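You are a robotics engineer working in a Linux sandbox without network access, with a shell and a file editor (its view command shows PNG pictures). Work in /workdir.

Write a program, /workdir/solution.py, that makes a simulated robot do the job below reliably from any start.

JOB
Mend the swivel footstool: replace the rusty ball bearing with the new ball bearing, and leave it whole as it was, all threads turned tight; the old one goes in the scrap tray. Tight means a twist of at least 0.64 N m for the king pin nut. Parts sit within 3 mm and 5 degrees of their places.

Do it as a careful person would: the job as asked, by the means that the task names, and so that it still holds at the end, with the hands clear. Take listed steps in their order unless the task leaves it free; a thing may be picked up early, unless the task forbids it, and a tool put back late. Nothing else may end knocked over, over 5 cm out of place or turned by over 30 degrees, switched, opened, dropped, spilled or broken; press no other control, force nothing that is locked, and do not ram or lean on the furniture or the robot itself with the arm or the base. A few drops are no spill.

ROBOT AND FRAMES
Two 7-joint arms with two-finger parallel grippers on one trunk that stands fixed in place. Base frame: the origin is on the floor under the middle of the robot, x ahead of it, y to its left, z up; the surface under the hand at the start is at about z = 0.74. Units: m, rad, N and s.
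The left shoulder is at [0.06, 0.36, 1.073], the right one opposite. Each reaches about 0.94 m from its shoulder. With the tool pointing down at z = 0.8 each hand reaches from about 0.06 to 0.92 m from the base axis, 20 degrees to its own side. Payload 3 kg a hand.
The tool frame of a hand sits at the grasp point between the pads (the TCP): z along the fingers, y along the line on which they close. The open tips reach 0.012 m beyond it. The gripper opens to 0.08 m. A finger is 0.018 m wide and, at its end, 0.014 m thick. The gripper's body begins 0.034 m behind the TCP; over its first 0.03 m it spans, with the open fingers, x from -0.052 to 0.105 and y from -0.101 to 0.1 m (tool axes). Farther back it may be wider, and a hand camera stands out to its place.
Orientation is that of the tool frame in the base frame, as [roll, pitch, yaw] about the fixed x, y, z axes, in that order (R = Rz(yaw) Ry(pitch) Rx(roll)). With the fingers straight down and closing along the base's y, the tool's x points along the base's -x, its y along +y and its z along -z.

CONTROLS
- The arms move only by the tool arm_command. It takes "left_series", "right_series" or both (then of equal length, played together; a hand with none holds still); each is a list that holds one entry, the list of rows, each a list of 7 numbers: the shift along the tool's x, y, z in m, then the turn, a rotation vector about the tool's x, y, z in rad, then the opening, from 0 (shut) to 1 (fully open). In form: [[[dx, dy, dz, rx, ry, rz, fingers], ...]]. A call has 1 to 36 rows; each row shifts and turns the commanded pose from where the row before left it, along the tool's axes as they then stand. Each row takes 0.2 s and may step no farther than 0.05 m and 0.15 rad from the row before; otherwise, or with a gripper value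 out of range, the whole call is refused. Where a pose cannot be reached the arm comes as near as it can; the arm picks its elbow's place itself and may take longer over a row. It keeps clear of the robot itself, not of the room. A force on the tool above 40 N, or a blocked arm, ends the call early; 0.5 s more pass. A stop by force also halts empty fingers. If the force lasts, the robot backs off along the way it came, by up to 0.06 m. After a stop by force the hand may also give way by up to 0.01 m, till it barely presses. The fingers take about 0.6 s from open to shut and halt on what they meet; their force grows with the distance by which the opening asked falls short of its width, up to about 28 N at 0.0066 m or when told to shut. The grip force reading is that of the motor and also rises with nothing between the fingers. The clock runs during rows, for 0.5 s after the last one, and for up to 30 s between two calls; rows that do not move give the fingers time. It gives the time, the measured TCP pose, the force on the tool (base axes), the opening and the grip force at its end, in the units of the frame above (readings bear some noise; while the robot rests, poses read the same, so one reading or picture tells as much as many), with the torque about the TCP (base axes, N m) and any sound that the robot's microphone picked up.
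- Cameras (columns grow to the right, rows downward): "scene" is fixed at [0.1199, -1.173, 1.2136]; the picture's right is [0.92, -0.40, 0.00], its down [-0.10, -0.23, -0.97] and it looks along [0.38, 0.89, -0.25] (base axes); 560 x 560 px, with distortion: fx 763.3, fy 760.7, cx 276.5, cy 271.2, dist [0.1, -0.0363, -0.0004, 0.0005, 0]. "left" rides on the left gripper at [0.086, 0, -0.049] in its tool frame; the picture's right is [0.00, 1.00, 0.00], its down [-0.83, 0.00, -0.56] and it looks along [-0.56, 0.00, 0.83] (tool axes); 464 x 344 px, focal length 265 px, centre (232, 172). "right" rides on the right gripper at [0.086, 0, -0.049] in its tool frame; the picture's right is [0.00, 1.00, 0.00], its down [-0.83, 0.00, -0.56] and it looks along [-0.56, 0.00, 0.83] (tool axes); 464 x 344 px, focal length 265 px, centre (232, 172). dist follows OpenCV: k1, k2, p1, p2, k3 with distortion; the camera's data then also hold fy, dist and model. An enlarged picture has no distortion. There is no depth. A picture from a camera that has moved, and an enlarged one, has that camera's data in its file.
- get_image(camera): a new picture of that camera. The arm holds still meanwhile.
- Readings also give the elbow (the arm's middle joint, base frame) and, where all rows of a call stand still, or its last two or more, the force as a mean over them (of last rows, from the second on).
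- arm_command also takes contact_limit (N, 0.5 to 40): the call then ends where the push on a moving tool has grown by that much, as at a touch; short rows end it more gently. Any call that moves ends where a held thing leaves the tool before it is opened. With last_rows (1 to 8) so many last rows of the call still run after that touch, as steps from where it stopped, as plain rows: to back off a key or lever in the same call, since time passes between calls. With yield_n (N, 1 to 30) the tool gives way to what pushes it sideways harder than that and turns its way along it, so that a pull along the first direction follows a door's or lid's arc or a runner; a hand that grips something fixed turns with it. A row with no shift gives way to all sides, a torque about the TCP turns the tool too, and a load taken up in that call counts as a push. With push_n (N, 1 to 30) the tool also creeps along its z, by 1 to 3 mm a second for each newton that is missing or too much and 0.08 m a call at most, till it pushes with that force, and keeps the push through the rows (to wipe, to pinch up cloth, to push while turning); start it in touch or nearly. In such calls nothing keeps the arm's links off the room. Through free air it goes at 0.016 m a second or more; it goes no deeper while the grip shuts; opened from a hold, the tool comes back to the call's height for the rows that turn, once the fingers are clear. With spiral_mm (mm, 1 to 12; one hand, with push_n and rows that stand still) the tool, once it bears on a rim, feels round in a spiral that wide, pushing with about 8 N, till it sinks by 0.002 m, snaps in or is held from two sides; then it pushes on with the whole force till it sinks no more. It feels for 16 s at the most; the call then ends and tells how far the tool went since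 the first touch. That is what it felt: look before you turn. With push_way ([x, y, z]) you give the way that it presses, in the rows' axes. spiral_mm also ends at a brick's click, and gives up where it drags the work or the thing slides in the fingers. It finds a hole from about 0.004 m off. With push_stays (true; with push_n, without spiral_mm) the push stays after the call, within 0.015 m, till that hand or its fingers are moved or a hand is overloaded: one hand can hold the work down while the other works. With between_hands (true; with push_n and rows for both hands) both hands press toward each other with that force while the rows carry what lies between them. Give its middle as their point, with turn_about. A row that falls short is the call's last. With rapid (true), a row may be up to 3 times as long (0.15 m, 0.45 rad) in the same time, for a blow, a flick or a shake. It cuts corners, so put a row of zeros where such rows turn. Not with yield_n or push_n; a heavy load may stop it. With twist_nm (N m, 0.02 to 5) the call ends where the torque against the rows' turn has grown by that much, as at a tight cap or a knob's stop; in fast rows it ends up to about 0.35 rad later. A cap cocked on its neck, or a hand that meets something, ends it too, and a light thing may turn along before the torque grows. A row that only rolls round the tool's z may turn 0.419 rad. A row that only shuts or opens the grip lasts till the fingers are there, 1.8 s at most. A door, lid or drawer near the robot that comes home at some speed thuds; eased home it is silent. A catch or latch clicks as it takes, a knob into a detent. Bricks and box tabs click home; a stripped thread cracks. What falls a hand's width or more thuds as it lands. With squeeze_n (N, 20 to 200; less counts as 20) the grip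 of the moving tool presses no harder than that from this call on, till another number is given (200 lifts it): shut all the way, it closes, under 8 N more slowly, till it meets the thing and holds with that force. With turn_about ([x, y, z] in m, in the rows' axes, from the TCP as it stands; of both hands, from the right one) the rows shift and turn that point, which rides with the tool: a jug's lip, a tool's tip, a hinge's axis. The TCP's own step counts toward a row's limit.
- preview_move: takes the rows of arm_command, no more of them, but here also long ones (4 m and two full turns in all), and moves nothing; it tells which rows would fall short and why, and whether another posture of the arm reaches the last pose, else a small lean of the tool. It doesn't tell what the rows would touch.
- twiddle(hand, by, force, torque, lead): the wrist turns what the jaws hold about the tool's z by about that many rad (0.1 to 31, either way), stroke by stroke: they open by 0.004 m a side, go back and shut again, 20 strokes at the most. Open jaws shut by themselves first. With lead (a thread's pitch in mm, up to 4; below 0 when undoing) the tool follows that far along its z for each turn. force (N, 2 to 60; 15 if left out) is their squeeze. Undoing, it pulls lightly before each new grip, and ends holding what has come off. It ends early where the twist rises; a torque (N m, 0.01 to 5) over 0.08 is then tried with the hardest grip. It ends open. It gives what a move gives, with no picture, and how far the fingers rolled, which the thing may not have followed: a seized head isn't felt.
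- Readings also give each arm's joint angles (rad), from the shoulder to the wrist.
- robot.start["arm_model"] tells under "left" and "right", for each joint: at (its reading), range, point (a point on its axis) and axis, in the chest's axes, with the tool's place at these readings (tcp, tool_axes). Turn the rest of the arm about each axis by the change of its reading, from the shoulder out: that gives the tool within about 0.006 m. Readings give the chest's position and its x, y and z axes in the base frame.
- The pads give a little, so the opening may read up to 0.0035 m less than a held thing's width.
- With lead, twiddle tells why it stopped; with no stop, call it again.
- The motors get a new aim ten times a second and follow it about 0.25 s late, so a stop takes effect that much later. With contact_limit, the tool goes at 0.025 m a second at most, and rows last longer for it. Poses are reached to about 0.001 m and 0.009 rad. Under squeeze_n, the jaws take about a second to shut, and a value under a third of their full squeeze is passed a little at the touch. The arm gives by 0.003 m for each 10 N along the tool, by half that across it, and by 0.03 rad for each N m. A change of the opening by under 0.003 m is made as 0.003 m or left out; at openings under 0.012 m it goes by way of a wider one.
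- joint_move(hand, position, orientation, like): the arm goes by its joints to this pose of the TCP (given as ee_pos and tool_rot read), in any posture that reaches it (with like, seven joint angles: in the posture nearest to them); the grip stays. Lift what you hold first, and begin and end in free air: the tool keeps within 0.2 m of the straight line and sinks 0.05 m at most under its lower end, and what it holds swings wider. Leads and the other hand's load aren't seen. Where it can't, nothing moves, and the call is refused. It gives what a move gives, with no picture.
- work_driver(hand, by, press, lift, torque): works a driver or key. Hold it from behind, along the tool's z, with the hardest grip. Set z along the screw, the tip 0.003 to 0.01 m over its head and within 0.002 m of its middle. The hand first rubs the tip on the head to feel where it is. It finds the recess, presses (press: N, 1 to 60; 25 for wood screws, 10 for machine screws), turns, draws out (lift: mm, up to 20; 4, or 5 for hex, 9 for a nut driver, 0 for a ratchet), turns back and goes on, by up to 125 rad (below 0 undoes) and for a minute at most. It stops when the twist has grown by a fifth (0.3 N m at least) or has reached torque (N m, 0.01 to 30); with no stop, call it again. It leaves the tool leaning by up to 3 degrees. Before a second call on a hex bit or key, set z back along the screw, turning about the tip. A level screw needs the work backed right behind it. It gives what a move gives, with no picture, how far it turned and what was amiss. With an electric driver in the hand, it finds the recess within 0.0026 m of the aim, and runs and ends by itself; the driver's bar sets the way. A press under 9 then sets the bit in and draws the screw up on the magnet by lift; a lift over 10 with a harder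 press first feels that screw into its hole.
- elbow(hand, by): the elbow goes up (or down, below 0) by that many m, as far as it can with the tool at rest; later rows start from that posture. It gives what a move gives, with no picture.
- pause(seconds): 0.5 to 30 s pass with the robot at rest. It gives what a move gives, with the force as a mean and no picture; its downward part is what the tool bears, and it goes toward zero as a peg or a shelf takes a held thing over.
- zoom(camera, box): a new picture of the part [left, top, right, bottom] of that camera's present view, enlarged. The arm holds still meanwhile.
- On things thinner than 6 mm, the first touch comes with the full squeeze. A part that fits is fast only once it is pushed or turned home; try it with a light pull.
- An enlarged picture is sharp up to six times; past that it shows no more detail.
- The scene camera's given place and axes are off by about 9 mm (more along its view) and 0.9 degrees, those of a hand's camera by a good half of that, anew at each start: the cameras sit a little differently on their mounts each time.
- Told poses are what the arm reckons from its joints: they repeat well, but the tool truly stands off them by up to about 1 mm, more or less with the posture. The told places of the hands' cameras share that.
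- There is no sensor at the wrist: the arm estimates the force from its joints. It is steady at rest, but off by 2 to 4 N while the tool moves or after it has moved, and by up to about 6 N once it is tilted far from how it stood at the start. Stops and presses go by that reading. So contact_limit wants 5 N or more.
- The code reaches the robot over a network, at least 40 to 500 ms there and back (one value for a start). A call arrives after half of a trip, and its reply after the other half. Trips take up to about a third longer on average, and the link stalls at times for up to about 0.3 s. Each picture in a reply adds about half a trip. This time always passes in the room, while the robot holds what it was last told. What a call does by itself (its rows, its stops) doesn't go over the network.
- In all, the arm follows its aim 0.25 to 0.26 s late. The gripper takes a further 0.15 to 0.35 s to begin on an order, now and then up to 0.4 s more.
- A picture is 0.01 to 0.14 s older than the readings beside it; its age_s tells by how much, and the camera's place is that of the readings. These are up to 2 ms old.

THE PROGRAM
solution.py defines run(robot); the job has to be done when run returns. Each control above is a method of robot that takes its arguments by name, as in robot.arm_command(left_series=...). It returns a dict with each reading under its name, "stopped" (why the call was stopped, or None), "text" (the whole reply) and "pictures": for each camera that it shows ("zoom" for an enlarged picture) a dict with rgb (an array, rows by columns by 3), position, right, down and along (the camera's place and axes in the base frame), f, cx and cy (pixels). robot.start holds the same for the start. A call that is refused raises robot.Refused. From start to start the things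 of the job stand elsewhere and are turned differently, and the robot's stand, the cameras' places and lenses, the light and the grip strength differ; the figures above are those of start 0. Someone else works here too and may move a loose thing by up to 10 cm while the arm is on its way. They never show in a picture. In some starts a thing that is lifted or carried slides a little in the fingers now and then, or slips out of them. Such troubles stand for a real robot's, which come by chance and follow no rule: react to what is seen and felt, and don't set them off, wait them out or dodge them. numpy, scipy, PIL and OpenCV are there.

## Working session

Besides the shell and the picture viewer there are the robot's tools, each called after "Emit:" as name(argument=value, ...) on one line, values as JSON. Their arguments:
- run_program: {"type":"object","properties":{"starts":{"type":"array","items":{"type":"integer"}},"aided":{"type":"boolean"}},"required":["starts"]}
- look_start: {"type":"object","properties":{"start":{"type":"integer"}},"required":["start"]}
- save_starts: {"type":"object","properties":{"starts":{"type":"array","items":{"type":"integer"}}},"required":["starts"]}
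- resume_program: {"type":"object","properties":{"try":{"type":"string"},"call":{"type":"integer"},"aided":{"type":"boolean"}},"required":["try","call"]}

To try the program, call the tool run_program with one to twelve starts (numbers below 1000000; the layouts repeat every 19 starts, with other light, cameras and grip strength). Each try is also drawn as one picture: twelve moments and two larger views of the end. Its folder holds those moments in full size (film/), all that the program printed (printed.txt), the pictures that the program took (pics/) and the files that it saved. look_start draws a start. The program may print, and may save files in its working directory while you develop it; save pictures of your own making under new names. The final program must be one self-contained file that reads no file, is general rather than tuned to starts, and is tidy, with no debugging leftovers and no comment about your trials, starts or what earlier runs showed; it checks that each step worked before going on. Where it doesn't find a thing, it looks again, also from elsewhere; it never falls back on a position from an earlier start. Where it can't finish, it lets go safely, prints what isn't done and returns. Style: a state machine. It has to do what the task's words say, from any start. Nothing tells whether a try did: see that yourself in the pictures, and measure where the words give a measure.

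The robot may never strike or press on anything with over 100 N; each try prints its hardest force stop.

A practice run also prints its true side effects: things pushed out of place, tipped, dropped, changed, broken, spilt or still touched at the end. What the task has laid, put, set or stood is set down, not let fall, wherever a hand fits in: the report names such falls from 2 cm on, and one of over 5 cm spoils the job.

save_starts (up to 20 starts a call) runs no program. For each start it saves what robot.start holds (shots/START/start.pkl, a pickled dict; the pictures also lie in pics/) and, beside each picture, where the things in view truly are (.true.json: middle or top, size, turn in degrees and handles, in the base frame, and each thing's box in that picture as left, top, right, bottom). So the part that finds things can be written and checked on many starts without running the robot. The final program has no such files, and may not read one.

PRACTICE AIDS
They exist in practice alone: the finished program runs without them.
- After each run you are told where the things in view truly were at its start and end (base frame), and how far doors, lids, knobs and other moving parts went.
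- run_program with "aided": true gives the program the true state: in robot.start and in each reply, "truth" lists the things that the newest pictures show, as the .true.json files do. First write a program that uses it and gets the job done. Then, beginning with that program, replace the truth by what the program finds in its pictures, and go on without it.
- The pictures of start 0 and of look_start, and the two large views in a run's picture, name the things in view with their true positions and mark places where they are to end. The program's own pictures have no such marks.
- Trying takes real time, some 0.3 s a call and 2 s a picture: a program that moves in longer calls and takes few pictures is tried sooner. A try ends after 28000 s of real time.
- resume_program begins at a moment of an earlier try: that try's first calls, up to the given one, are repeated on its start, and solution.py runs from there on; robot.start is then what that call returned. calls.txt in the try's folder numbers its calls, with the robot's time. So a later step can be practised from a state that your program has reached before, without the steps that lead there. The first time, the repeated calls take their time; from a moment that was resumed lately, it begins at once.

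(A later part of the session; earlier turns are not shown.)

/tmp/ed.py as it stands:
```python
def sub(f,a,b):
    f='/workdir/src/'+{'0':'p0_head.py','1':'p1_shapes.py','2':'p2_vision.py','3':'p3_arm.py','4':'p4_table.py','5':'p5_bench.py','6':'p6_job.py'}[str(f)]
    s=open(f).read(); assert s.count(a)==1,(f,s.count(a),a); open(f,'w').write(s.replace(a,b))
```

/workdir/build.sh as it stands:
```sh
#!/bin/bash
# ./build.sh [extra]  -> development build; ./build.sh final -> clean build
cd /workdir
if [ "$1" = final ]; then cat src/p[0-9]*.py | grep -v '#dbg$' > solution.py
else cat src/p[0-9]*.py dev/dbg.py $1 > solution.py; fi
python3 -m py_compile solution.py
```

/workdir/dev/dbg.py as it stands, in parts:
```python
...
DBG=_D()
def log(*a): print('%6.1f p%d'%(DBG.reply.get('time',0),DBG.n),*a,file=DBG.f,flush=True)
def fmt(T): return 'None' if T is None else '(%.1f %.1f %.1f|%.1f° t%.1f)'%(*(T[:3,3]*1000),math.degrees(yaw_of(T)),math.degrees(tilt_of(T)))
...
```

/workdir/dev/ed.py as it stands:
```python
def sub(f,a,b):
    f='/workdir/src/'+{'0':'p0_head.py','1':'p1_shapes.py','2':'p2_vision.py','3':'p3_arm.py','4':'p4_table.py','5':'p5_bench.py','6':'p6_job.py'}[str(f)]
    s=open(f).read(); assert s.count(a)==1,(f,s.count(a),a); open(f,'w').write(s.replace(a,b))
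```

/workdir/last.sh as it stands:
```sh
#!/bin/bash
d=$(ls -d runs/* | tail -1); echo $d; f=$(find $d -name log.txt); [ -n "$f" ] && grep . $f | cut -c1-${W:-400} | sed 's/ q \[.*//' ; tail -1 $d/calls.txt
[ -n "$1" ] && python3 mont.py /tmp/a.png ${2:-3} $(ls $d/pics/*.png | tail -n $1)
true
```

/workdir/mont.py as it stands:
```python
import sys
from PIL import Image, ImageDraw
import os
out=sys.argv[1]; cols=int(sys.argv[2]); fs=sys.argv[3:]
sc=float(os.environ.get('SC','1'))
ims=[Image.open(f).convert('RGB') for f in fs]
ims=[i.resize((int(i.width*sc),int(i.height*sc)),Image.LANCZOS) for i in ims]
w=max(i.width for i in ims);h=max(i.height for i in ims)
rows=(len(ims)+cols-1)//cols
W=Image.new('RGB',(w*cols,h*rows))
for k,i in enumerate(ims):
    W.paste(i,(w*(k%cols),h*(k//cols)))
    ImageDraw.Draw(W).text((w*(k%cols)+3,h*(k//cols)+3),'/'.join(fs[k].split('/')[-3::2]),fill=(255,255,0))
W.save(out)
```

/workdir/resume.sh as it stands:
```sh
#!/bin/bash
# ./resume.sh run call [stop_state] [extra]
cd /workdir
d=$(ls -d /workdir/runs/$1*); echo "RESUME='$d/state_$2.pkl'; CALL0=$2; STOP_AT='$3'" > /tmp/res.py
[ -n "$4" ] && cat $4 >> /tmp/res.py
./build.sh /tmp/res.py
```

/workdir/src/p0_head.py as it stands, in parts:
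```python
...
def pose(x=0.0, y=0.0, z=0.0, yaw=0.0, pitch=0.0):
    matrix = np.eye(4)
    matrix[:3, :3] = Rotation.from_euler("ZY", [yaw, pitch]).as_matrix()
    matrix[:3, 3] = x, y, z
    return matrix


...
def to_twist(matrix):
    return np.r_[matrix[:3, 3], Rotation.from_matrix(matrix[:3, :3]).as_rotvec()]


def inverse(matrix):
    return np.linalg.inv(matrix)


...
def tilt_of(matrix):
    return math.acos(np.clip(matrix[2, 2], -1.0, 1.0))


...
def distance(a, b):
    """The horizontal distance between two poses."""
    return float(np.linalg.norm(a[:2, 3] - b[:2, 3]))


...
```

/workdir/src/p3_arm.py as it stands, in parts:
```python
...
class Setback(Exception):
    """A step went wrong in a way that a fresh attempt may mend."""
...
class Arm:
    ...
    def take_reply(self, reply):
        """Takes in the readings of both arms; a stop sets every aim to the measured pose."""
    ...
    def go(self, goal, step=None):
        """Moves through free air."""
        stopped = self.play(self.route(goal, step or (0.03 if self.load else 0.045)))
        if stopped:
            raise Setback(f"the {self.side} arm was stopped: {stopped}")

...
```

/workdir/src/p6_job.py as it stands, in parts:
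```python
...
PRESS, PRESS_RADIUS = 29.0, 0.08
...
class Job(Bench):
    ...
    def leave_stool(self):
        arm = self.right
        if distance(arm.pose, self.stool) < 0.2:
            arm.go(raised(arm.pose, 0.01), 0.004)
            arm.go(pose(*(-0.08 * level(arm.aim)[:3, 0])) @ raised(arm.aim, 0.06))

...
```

```bash
cd /workdir; grep -E '^ *[0-9]+\.[0-9] p' runs/030_start5/log.txt | cut -c1-330 | sed -n 14,90p
```

```text
 185.4 p9 set down spanner True 1.3 (413.5 -40.8 746.4|-137.4° t0.0)
 189.8 p10 sight right spanner (413.9 -39.7 744.6|-137.8° t0.6) q0.91 off [ 0.3  0.9 -1.8] TRUE(480 23 745 -137.0° tilt 1)
 200.8 p11 sight left spanner (414.7 -37.7 743.7|-138.2° t0.6) q0.86 off [ 0.8  2.  -0.9] TRUE(480 23 745 -137.0° tilt 1)
 205.6 p11 lowered True 1.7
 208.5 p11 closed on spanner 0.018 25.1 (-66.1 -3.4 -9.4|179.7° t0.2) [0.  0.1 0.5]
 210.8 p11 STATE loosen_nut call 136 real 268 rss 111
 210.8 p11 strokes [(14, -47, 45), (14, 13, 45)]
 218.2 p12 grip spanner (-69.0 -4.3 -6.1|-179.9° t1.8) q0.99 slide [-3.2 -0.5  5.5] -1.9° w 0.018 TRUE(859 287 918 172.0° tilt 2)
 218.2 p13 sight left nut (768.7 297.5 883.7|37.8° t0.2) q0.92 off [-0.2 -0.1 -0.9] TRUE(770 299 880 -82.0° tilt 0)
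 218.2 p13 strokes [(14, 13, 45)]
 224.3 p14 grip spanner (-69.1 -4.5 -5.8|179.9° t2.0) q0.97 slide [-0.2 -0.3  0.6] -0.3° w 0.018 TRUE(833 393 896 -128.0° tilt 1)
 237.2 p14 weave 9.8 [ 3.1 -1.1 -0.7]
 240.2 p14 jaw in 2.2 [ 4.5  2.8 -0.6]
 240.2 p15 grip spanner (-68.9 -5.4 -5.1|-179.6° t0.4) q0.98 slide [ 0.3 -0.4 -1.6] 1.9° w 0.018 TRUE(824 374 880 -126.0° tilt 1)
 240.2 p16 sight left nut (769.0 297.6 884.2|38.0° t0.2) q1.00 off [0.2 0.1 0.5] TRUE(770 299 880 -82.0° tilt 0)
 240.2 p16 jaw offset [ 2.29 -0.32 -0.43] turn 0.9
 250.6 p16 steady True (709.9 244.2 889.8|43.2° t45.3) (710.0 243.5 890.5|42.9° t45.0) 0.6854095005430826
 252.8 p16 press [-3.  -4.2 18.9] [-2.81 -2.88 32.8 ] (710.4 244.5 888.0|43.2° t45.6) (711.2 245.4 876.6|43.2° t45.3)
 254.6 p16 press [-5.5 -6.3 27. ] [-2.81 -2.88 32.8 ] (710.6 244.6 887.6|43.2° t45.9) (710.8 245.1 870.3|43.2° t45.3)
 255.8 p16 press [ 0.2 -2.4 29.6] [-2.81 -2.88 32.8 ] (710.4 244.5 887.5|43.2° t46.4) (709.4 243.7 867.7|43.2° t45.3)
 257.0 p16 SHORT right (710.2 244.5 866.2|43.2° t45.3) (710.4 244.6 887.5|43.1° t46.4) [0.588, 1.161, 0.215, 1.044, -0.532, 0.157, 0.332] ce: 0.0
 260.0 p16 SHORT right (652.0 189.9 957.5|43.1° t46.4) (651.9 190.5 936.9|43.2° t45.0) [0.597, 0.773, 0.11, 1.59, -0.585, -0.002, 0.475] rce: 0.1
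 260.0 p16 SETBACK the right arm fell short of its way
 260.0 p16 STATE recover call 167 real 398 rss 111
 260.0 p16 STATE loosen_nut call 167 real 398 rss 111
 260.0 p16 STATE loosen_nut call 167 real 398 rss 111
 260.0 p16 strokes [(14, 13, 45)]
 267.0 p17 grip spanner (-68.8 -5.2 -4.2|-179.5° t0.5) q0.97 slide [ 0.4 -0.1 -1.1] 2.3° w 0.018 TRUE(823 372 910 -127.0° tilt 1)
 267.0 p18 sight left nut (769.2 297.8 883.8|38.0° t0.1) q0.99 off [ 0.3  0.2 -0.4] TRUE(769 299 880 -82.0° tilt 0)
 267.0 p18 strokes [(14, 13, 45)]
 268.9 p19 grip spanner (-68.9 -5.2 -4.2|-179.5° t0.5) q0.97 slide [-0.1  0.1  0.3] -0.3° w 0.018 TRUE(832 395 896 -127.0° tilt 1)
 277.5 p19 weave 19.0 [-1.  -0.4 -0.6]
 283.5 p19 weave 10.4 [ 2.2 -0.9 -1.2]
 285.6 p19 jaw in 1.2 [1.1 0.1 0.5]
 285.6 p20 grip spanner (-68.7 -5.8 -3.2|-179.1° t1.5) q0.95 slide [ 0.2 -0.2 -0.3] 1.1° w 0.0183 TRUE(824 373 879 -127.0° tilt 1)
 285.6 p21 sight left nut (768.6 297.1 884.1|38.0° t0.1) q0.99 off [-0.6 -0.7  0.2] TRUE(769 298 880 -82.0° tilt 0)
 285.6 p21 jaw offset [2.31 0.13 0.42] turn 0.2
 294.4 p21 steady True (710.2 243.3 890.1|43.0° t45.1) (709.6 243.0 890.5|42.9° t45.0) 0.6848228058677149
 296.7 p21 press [-5.2 -7.1 19.8] [-1.43 -2.6  33.4 ] (710.3 243.7 888.3|43.0° t45.6) (711.4 244.4 876.9|43.0° t45.1)
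 298.4 p21 press [ 1.7 -0.3 25.4] [-1.43 -2.6  33.4 ] (710.0 243.5 887.9|43.0° t46.3) (709.5 242.6 870.7|43.0° t45.1)
 299.9 p21 SHORT right (710.8 243.8 867.1|43.0° t45.1) (710.2 243.5 887.6|43.0° t46.3) [0.557, 1.168, 0.262, 1.038, -0.634, 0.175, 0.391] : 0.0
 302.9 p21 SHORT right (651.7 188.9 957.6|43.0° t46.3) (653.2 190.5 936.9|43.0° t45.1) [0.562, 0.782, 0.143, 1.571, -0.7, 0.016, 0.569] .1
 302.9 p21 SETBACK the right arm fell short of its way
 302.9 p21 STATE recover call 192 real 504 rss 111
 302.9 p21 STATE loosen_nut call 192 real 504 rss 111
 302.9 p21 STATE loosen_nut call 192 real 504 rss 111
 302.9 p21 strokes [(14, 13, 45)]
 310.9 p22 grip spanner (-68.8 -5.1 -3.8|-179.5° t0.8) q0.96 slide [ 0.1  0.1 -0.1] 0.4° w 0.018 TRUE(823 371 910 -127.0° tilt 0)
 310.9 p23 sight left nut (768.8 297.2 884.0|38.0° t0.1) q0.99 off [ 0.2  0.1 -0.1] TRUE(769 298 880 -82.0° tilt 0)
 310.9 p23 strokes [(14, -47, 45), (14, 13, 45)]
 316.5 p24 grip spanner (-68.8 -5.1 -3.8|-179.5° t0.8) q1.00 slide [-0.1 -0.1  0.7] -0.5° w 0.018 TRUE(885 291 895 172.0° tilt 1)
 325.1 p24 weave 10.6 [ 0.5 -4.1 -0.7]
 327.2 p24 jaw in 0.7 [ 1.1 -2.5  1.7]
 327.2 p25 grip spanner (-68.7 -5.2 -3.7|-179.2° t1.1) q1.00 slide [0.1 0.2 0.5] -0.4° w 0.018 TRUE(861 288 880 173.0° tilt 1)
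 327.2 p26 sight left nut (768.5 297.2 884.1|38.0° t0.2) q0.94 off [-0.2  0.   0.2] TRUE(769 298 880 -82.0° tilt 0)
 327.2 p26 jaw offset [ 0.94 -0.46 -0.2 ] turn 0.3
 337.3 p26 steady True (709.4 243.7 890.0|42.8° t45.1) (709.6 243.2 890.5|42.9° t45.0) 0.6848666321822732
 339.6 p26 press [ 3.4  1.9 18.9] [ 4.93  4.31 32.5 ] (708.7 243.5 887.9|42.8° t46.0) (707.7 242.1 876.8|42.8° t45.1)
 341.3 p26 press [ 3.4  2.3 26.1] [ 4.93  4.31 32.5 ] (708.5 243.4 887.6|42.8° t46.5) (706.7 241.3 870.6|42.8° t45.1)
 342.6 p26 SHORT right (705.9 240.5 867.7|42.8° t45.1) (708.5 243.3 887.5|42.8° t46.9) [0.511, 1.178, 0.33, 1.037, -0.792, 0.18, 0.492] rce: 0.0
 349.4 p26 SETBACK the right arm fell short of its way
 349.4 p26 STATE recover call 220 real 604 rss 111
 349.4 p26 STATE loosen_nut call 220 real 604 rss 111
 349.4 p26 STATE loosen_nut call 220 real 604 rss 111
 349.4 p26 strokes [(14, 13, 45)]
 360.8 p27 grip spanner (-68.8 -5.1 -3.0|-179.6° t1.6) q0.98 slide [ 0.2  0.  -0.9] 1.4° w 0.018 TRUE(824 372 909 -127.0° tilt 1)
 360.8 p28 sight left nut (768.6 297.1 883.8|38.0° t0.2) q0.96 off [ 0.1 -0.1 -0.3] TRUE(769 298 880 -82.0° tilt 0)
 360.8 p28 strokes [(14, -47, 45), (14, 13, 45)]
 366.4 p29 grip spanner (-68.7 -5.0 -2.9|-179.6° t1.8) q1.00 slide [ 0.  -0.1 -0.1] 0.1° w 0.018 TRUE(885 290 896 172.0° tilt 1)
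 375.0 p29 weave 10.6 [ 0.9 -0.9 -0.8]
 377.1 p29 jaw in 0.9 [ 3.3 -1.4 -2.5]
 377.1 p30 grip spanner (-68.6 -5.1 -2.6|-179.4° t1.6) q1.00 slide [0.1 0.2 0.7] -0.3° w 0.018 TRUE(861 287 882 173.0° tilt 1)
 377.1 p31 sight left nut (768.4 297.1 884.0|38.0° t0.2) q0.93 off [-0.2  0.   0.2] TRUE(769 298 880 -82.0° tilt 0)
 377.1 p31 jaw offset [ 1.28 -0.28  0.73] turn 0.1
 386.7 p31 steady True (709.5 243.4 890.0|43.0° t45.0) (709.5 243.1 890.5|42.9° t45.0) 0.6847427888398697
 389.1 p31 press [ 5.7  1.2 19.3] [ 6.41  4.59 33.6 ] (708.8 242.8 888.1|43.0° t45.9) (707.8 241.8 876.8|43.0° t45.0)
 390.7 p31 press [ 6.1  1.5 27.8] [ 6.41  4.59 33.6 ] (708.7 242.7 887.7|43.0° t46.5) (706.8 241.0 870.3|43.0° t45.0)
```

```bash
cd /workdir; grep -E '^ *[0-9]+\.[0-9] p' runs/030_start5/log.txt | cut -c1-330 | grep -B6 -A6 STOP
```

```text
 424.0 p36 sight left nut (768.6 297.2 884.0|37.9° t0.2) q0.95 off [0.2 0.1 0.3] TRUE(769 298 880 -82.0° tilt 0)
 424.0 p36 jaw offset [ 1.02 -0.3  -0.06] turn 0.2
 432.7 p36 steady True (710.2 244.0 889.8|42.9° t45.1) (709.6 243.2 890.5|42.9° t45.0) 0.6848754162191291
 435.0 p36 press [ 2.3  1.6 19.1] [ 6.53  3.91 33.7 ] (709.8 243.2 888.1|42.9° t46.0) (708.5 242.4 876.6|42.9° t45.1)
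 436.7 p36 press [ 6.5  4.9 27.6] [ 6.53  3.91 33.7 ] (709.6 243.1 887.8|43.0° t46.6) (706.9 241.0 870.0|42.9° t45.1)
 438.0 p36 SHORT right (707.1 241.2 867.2|42.9° t45.1) (709.6 243.0 887.6|43.0° t46.8) [0.454, 1.208, 0.436, 1.011, -0.949, 0.225, 0.552]  0.1
 440.7 p36 right STOP stopped in row 2 (right hand): the force on the tool passed its limit at 40 N (the readings are from after the stop); the commanded pose is now the me (708.0 241.1 888.8|43.0° t46.2) [1.7 0.3 4.8]
 440.7 p36 SETBACK the right arm was stopped: stopped in row 2 (right hand): the force on the tool passed its limit at 40 N (the readings are from after the stop); the commanded pose is now the measured one
 440.7 p36 STATE recover call 277 real 831 rss 111
 444.1 p36 STATE loosen_nut call 279 real 838 rss 111
 444.1 p36 STATE loosen_nut call 279 real 838 rss 111
 444.1 p36 strokes [(14, -47, 45), (14, 13, 45)]
 445.1 p36 SHORT right (708.0 241.1 1060.0|43.0° t46.2) (708.2 241.4 940.0|43.0° t46.2) [0.422, 1.094, 0.476, 1.093, -0.909, 0.283, 0.518] far as the arm can: row 1 (row 1: the arm would meet the other arm; short by 0.013 m and 0.0 rad)
```

```bash
cd /workdir; cat > /tmp/e.py <<'E'
import sys; sys.path.insert(0,'dev')
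from ed import sub
sub(3,'''            stopped = self.take_reply(self.robot.arm_command(**{f"{self.side}_series": [rows]}, **options))
            if stopped:
                return stopped
            miss = to_twist(inverse(self.aim) @ self.pose)
            if np.linalg.norm(miss[:3]) > 0.02 or np.linalg.norm(miss[3:]) > 0.1:
                log("SHORT", self.side, fmt(self.aim), fmt(self.pose), DBG.reply[self.side + "_joint angles"], DBG.reply["text"][-300:])  #dbg
                self.aim = self.pose
                raise Setback(f"the {self.side} arm fell short of its way")
''','''            stopped = self.take_reply(self.robot.arm_command(**{f"{self.side}_series": [rows]}, **options))
            if "out of reach" in DBG.reply["text"]: log("REACH", self.side, fmt(self.aim), fmt(self.pose), [v for k, v in DBG.reply.items() if "out of reach" in k])  #dbg
            if stopped:
                return stopped
            miss = to_twist(inverse(self.aim) @ self.pose)
            give = np.linalg.norm(self.force) / 1200
            if np.linalg.norm(miss[:3]) > 0.015 + give or np.linalg.norm(miss[3:]) > 0.1:
                log("SHORT", self.side, fmt(self.aim), fmt(self.pose), DBG.reply[self.side + "_joint angles"])  #dbg
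                self.aim = self.pose
                raise Setback(f"the {self.side} arm fell short of its way")
''')
sub(6,'''        wanted = arm.force + [0, 0, PRESS] + 9.0 * (push @ outward) * outward
        for _ in range(4):
            lack = wanted - arm.force
            arm.go(pose(*(-(lack @ outward) * outward - [0, 0, lack[2]]) / 2200) @ arm.aim, 0.002)
''','''        wanted = np.r_[arm.force[:2], PRESS] + 9.0 * (push @ outward) * outward
        for _ in range(3):
            lack = wanted - arm.force
            arm.go(pose(*(-(lack @ outward) * outward / 3000 - [0, 0, lack[2] / 1700])) @ arm.aim, 0.002)
''')
sub(6,"PRESS, PRESS_RADIUS = 29.0, 0.08","PRESS, PRESS_RADIUS = 32.0, 0.08")
sub(6,'''        """Takes empty hands clear, finds what has gone missing, and goes back to the interrupted state."""
''','''        """Takes empty hands clear, finds what has gone missing, and goes back to the interrupted state."""
        self.leave_stool()
''')
sub(6,"        if distance(arm.pose, self.stool) < 0.2:\n","        if self.stool is not None and distance(arm.pose, self.stool) < 0.12 and tilt_of(arm.pose) > radians(30):\n")
E
python3 /tmp/e.py; ./resume.sh 030_start5 136 unscrew_nut
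```

```text
(no output)
```

Emit:
resume_program(try="030_start5", call=136, aided=true)

```text
start 5: the program ran to its end; ended at 279 s after 47 calls; force stops 0; side effects: swivel spanner is still touched; picture: runs/031_start5/film.png
truly, at the start (base frame, m): footstool base middle [0.77, 0.299, 0.812], turned -82.0 degrees; new ball bearing middle [0.767, -0.019, 0.745], turned -123.0 degrees; bearing ring middle [0.77, 0.299, 0.862], turned -82.0 degrees; seat cross middle [0.77, 0.299, 0.871], turned -82.0 degrees; round wooden seat middle [0.77, 0.299, 0.886], turned -82.0 degrees; rusty ball bearing middle [0.77, 0.299, 0.853], turned -82.0 degrees; swivel scrap top [0.769, -0.163, 0.744], turned -115.0 degrees; spanner middle [0.618, -0.084, 0.745], turned -79.0 degrees
truly, at the end (base frame, m): footstool base middle [0.761, 0.306, 0.812], turned -76.0 degrees; new ball bearing middle [0.767, -0.019, 0.745], turned -123.0 degrees; bearing ring middle [0.762, 0.306, 0.862], turned -66.0 degrees; seat cross middle [0.761, 0.306, 0.871], turned -40.0 degrees; round wooden seat middle [0.626, 0.562, 0.763], turned 20.0 degrees; king pin nut middle [0.761, 0.306, 0.88], turned -42.0 degrees; rusty ball bearing middle [0.762, 0.306, 0.853], turned -71.0 degrees; swivel scrap top [0.769, -0.163, 0.744], turned -115.0 degrees; spanner middle [0.749, 0.406, 0.907], turned -85.0 degrees; scrap tray middle [0.769, -0.163, 0.752], turned -115.0 degrees
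```

```bash
cd /workdir; W=300 ./last.sh | tail -32
```

```text
runs/031_start5
   0.0 p0 STATE loosen_nut call 136 real 75 rss 89
   0.0 p0 STATE loosen_nut call 136 real 75 rss 89
   0.0 p0 strokes [(14, -47, 45), (14, 13, 45)]
 218.1 p1 grip spanner (-68.9 -4.3 -6.0|179.8° t0.1) q0.99 slide [-2.8 -0.8  3.4] 0.0° w 0.018 TRUE(857 286 917 172.0° tilt 2)
 218.1 p2 sight left nut (769.1 297.3 883.8|37.9° t0.1) q0.88 off [ 0.1 -0.3 -0.8] TRUE(770 299 880 -82.0° tilt 0)
 218.1 p2 strokes [(14, 13, 45)]
 223.9 p3 grip spanner (-69.1 -4.5 -5.7|179.8° t1.6) q0.98 slide [-0.4 -0.2  2.3] -1.7° w 0.018 TRUE(832 394 898 -127.0° tilt 2)
 233.6 p3 weave 12.2 [1.  0.  0.5]
 236.9 p3 jaw in 2.1 [ 7.7  5.9 -0.6]
 236.9 p4 grip spanner (-69.4 -5.5 -5.6|-179.8° t1.8) q0.86 slide [-0.4 -0.5  0.4] -0.2° w 0.018 TRUE(824 374 880 -127.0° tilt 1)
 236.9 p5 sight left nut (768.8 297.5 884.2|38.0° t0.2) q0.98 off [-0.3  0.2  0.4] TRUE(770 299 880 -82.0° tilt 0)
 236.9 p5 jaw offset [ 1.97 -0.64  0.03] turn 0.5
 245.4 p5 steady True (710.4 243.4 890.2|42.8° t44.9) (709.8 243.5 890.5|42.9° t45.0) 0.6852209233954271
 248.1 p5 press [-4.1 -4.8 22.7] [-1.14 -1.31 32.  ] (710.4 243.5 888.1|42.8° t45.7) (711.3 244.2 873.6|42.8° t44.9)
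 249.6 p5 press [-3.1 -3.7 27.5] [-1.14 -1.31 32.  ] (710.4 243.5 887.9|42.8° t46.1) (710.2 243.2 868.1|42.8° t44.9)
 250.9 p5 press [-0.1 -2.  30.9] [-1.14 -1.31 32.  ] (710.3 243.4 887.8|42.7° t46.5) (709.4 242.5 865.5|42.8° t44.9)
 267.9 p5 twists [0.   0.48 1.08 1.21 1.15 1.34 1.55 1.32 1.11 0.92 0.82 0.24 0.01 0.01 0.01] to 45.0° right [ 0.5 -1.9 29.1] widths [0.  0.3 0.8 1.4 1.7 2.3 2.3 2.6 2.  1.7 1.1 0.6 0.6 0.6]
 269.3 p5 eased 0.0183 [-0.2 -0.4 -4.5] [ 0.   -0.31  0.05]
 269.3 p6 grip spanner (-65.3 -4.9 -2.7|-179.9° t1.3) q0.95 slide [ 4.  -0.1 -0.3] 2.8° w 0.0183 TRUE(752 398 879 -85.0° tilt 2)
 269.3 p7 sight left nut (762.9 298.2 888.2|21.8° t0.2) q0.23 off [-5.9  0.6  4. ] TRUE(761 306 880 -42.0° tilt 1)
 269.3 p8 sight left nut (760.6 304.4 884.5|18.1° t0.5) q0.95 off [-8.1  6.9  0.3] TRUE(761 306 880 -42.0° tilt 1)
 269.3 p8 jaw offset [2.59 1.87 1.63] turn 2.5
 278.4 p8 STATE unscrew_nut call 183 real 262 rss 102
 278.4 p8 END real 262
183 278.4 s arm_command
```

```bash
cd /workdir && ./build.sh && wc -l src/*.py solution.py && cat src/p0_head.py src/p3*.py
```

```text
    78 src/p0_head.py
   128 src/p1_shapes.py
   202 src/p2_vision.py
   151 src/p3_arm.py
    56 src/p4_table.py
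   397 src/p5_bench.py
   637 src/p6_job.py
  1709 solution.py
  3358 total
"""Mend the swivel footstool: swap its rusty ball bearing for the new one.

The left hand does the work on the stool. The right hand steadies the stool
against the spanner and carries what lies out of the left hand's reach. Things
are found by matching their outlines in the pictures of the hand cameras.

Poses are 4x4 matrices. A thing's frame lies in the middle of its top face. A
hand's frame lies at its TCP, z toward the wrist and x away from its camera.
"""
import math
from collections import namedtuple
from itertools import takewhile
from math import pi, radians

import cv2
import numpy as np
from scipy.ndimage import gaussian_filter1d
from scipy.spatial.transform import Rotation


# ---------------------------------------------------------------- poses

def pose(x=0.0, y=0.0, z=0.0, yaw=0.0, pitch=0.0):
    matrix = np.eye(4)
    matrix[:3, :3] = Rotation.from_euler("ZY", [yaw, pitch]).as_matrix()
    matrix[:3, 3] = x, y, z
    return matrix


def from_twist(twist):
    """The pose of a shift followed by a rotation vector."""
    matrix = np.eye(4)
    matrix[:3, :3] = Rotation.from_rotvec(twist[3:]).as_matrix()
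    matrix[:3, 3] = twist[:3]
    return matrix


def to_twist(matrix):
    return np.r_[matrix[:3, 3], Rotation.from_matrix(matrix[:3, :3]).as_rotvec()]


def inverse(matrix):
    return np.linalg.inv(matrix)


def transform(matrix, points):
    return np.asarray(points, float) @ matrix[:3, :3].T + matrix[:3, 3]


def raised(matrix, height):
    return pose(z=height) @ matrix


def yaw_of(matrix):
    return math.atan2(matrix[1, 0] - matrix[0, 1], matrix[0, 0] + matrix[1, 1])


def tilt_of(matrix):
    return math.acos(np.clip(matrix[2, 2], -1.0, 1.0))


def level(matrix):
    return pose(*matrix[:3, 3], yaw_of(matrix))


def wrap(angle, period=2 * pi):
    return (angle + period / 2) % period - period / 2


def distance(a, b):
    """The horizontal distance between two poses."""
    return float(np.linalg.norm(a[:2, 3] - b[:2, 3]))


def bearing_to(origin, point):
    return math.atan2(point[1] - origin[1], point[0] - origin[0])


# ---------------------------------------------------------------- arms

class Setback(Exception):
    """A step went wrong in a way that a fresh attempt may mend."""


class Lost(Setback):
    """The thing in hand has slipped out of the fingers."""


class Arm:
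    """One arm with its gripper and camera."""

    TOOL_AXES = np.array([-1.0, 1.0, -1.0])
    WRIST_BEHIND, WRIST_ASIDE = 0.207, 0.088
    FULL_OPENING = 0.08

    def __init__(self, robot, side, team):
        start = robot.start
        model = start["arm_model"][side]
        self.robot, self.side, self.team = robot, side, team
        self.shoulder = start["chest position"] + np.array(model["point"][1]) @ np.array(start["chest axes"])
        self.roll_sense = np.sign(model["axis"][6][2])
        self.roll_range = np.sort(np.array(model["range"][6]) * self.roll_sense)
        self.read(start)
        self.aim = self.pose
        self.opening = self.FULL_OPENING
        self.camera = Camera(start["pictures"][side], self.pose)
        self.load = self.held = self.taken = None
        self.midline = 0.0
        team.append(self)

    def read(self, reply):
        side = self.side
        self.pose = pose(*reply[f"{side}_ee_pos"])
        self.pose[:3, :3] = Rotation.from_euler("xyz", reply[f"{side}_tool_rot"]).as_matrix() * self.TOOL_AXES
        self.force = np.array(reply[f"{side}_contact_force"])
        self.torque = np.array(reply[f"{side}_ft_torque"])
        self.width = reply[f"{side}_gripper_width"]
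        self.squeeze = reply[f"{side}_grip_force"]
        self.last_joint = reply[f"{side}_joint angles"][6] * self.roll_sense

    def take_reply(self, reply):
        """Takes in the readings of both arms; a stop sets every aim to the measured pose."""
        DBG.reply = reply  #dbg
        for arm in self.team:
            arm.read(reply)
            if reply["stopped"]:
                arm.aim = arm.pose
        if reply["stopped"] and "as much as was asked" not in reply["stopped"]: log(self.side, "STOP", reply["stopped"][:150], fmt(self.pose), self.force)  #dbg
        if self.load and self.width < self.load.width - 0.008:
            lost, self.load = self.load, None
            lost.place, lost.last_seen, lost.on_stool = None, self.pose, False
            self.aim = self.pose
            raise Lost(f"the {lost.name} slipped out of the fingers")
        return reply["stopped"]

    def roll(self, hand, near=None):
        """The wrist's last joint at this pose, as the hand's turn away from the arm's direction."""
        near = self.roll_range.mean() if near is None else near
        return near + wrap(yaw_of(hand) - bearing_to(self.shoulder, hand[:3, 3]) - near)

    def stretch(self, hand):
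        """How far the wrist is from the shoulder at this pose."""
        axis = hand[:3, 2]
        span = hand[:3, 3] + self.WRIST_BEHIND * axis - self.shoulder
        along = span @ axis
        return math.hypot(along, np.linalg.norm(span - along * axis) - self.WRIST_ASIDE)

    def reaches(self, hand, stretch=0.70, margin=0.12):
        low, high = self.roll_range
        return 0.27 < self.stretch(hand) < stretch and low + margin < self.roll(hand) < high - margin

    def gripping(self, place, grip):
        """The pose at which the fingers, whose middle lies a little off the TCP, close evenly."""
        return place @ grip @ pose(y=-self.midline)

    def route(self, goal, step):
        """Poses on a straight way to the goal, turning the way that the wrist allows."""
        first = self.roll(self.aim, self.last_joint)
        last = self.roll(goal, first) if abs(self.roll(goal, first) - first) < 0.2 else self.roll(goal)
        ends = []
        for hand, roll in ((self.aim, first), (goal, last)):
            yaw = bearing_to(self.shoulder, hand[:3, 3]) + roll
            ends.append(np.r_[hand[:3, 3], yaw, to_twist(pose(yaw=-yaw) @ hand)[3:]])
        change = ends[1] - ends[0]
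        turn = abs(change[3]) + np.linalg.norm(change[4:])
        count = max(1, math.ceil(max(np.linalg.norm(change[:3]) / step, turn / 0.14)))
        stops = (ends[0] + change * k / count for k in range(1, count + 1))
        return [pose(*stop[:4]) @ from_twist(np.r_[0, 0, 0, stop[4:]]) for stop in stops]

    def play(self, poses, **options):
        """Runs through the poses; gives the reason if the robot stopped on the way."""
        poses = [*poses, poses[-1]]
        for first in range(0, len(poses), 36):
            rows = []
            for hand in poses[first:first + 36]:
                twist = to_twist(inverse(self.aim) @ hand) * np.tile(self.TOOL_AXES, 2)
                rows.append([*twist.tolist(), self.opening / self.FULL_OPENING])
                self.aim = hand
            stopped = self.take_reply(self.robot.arm_command(**{f"{self.side}_series": [rows]}, **options))
            if "out of reach" in DBG.reply["text"]: log("REACH", self.side, fmt(self.aim), fmt(self.pose), [v for k, v in DBG.reply.items() if "out of reach" in k])  #dbg
            if stopped:
                return stopped
            miss = to_twist(inverse(self.aim) @ self.pose)
            give = np.linalg.norm(self.force) / 1200
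            if np.linalg.norm(miss[:3]) > 0.015 + give or np.linalg.norm(miss[3:]) > 0.1:
                log("SHORT", self.side, fmt(self.aim), fmt(self.pose), DBG.reply[self.side + "_joint angles"])  #dbg
                self.aim = self.pose
                raise Setback(f"the {self.side} arm fell short of its way")
        return None

    def go(self, goal, step=None):
        """Moves through free air."""
        stopped = self.play(self.route(goal, step or (0.03 if self.load else 0.045)))
        if stopped:
            raise Setback(f"the {self.side} arm was stopped: {stopped}")

    def settle(self, goal, within=0.0004):
        """Goes to the goal and works off the error that the arm is left with."""
        self.go(goal)
        for _ in range(5):
            miss = to_twist(inverse(self.pose) @ goal)
            if np.linalg.norm(miss[:3]) < within and np.linalg.norm(miss[3:]) < 0.01:
                break
            self.go(self.aim @ from_twist(0.8 * miss))

    def feel(self, shift, limit=6.0, step=0.002):
        """Shifts the hand slowly; tells whether it touched something on the way."""
        return bool(self.play(self.route(pose(*shift) @ self.aim, step), contact_limit=limit))

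    def feel_to(self, height, limit=6.0, step=0.002):
        return self.feel((0, 0, height - self.pose[2, 3]), limit, step)

    def set_fingers(self, opening):
        self.opening = float(np.clip(opening, 0.0, self.FULL_OPENING))
        self.play([self.aim] * 2)

    def look(self, points=None):
        """A picture of the hand camera, enlarged on the given points where that helps."""
        return self.look_into(None if points is None else self.camera.zoom_box(self.pose, points))

    def look_into(self, box):
        if box:
            reply = self.robot.zoom(camera=self.side, box=box)
        else:
            reply = self.robot.get_image(camera=self.side)
        DBG.picture(reply, self)  #dbg
        return View(reply["pictures"]["zoom" if box else self.side], self.camera, self.width)
```

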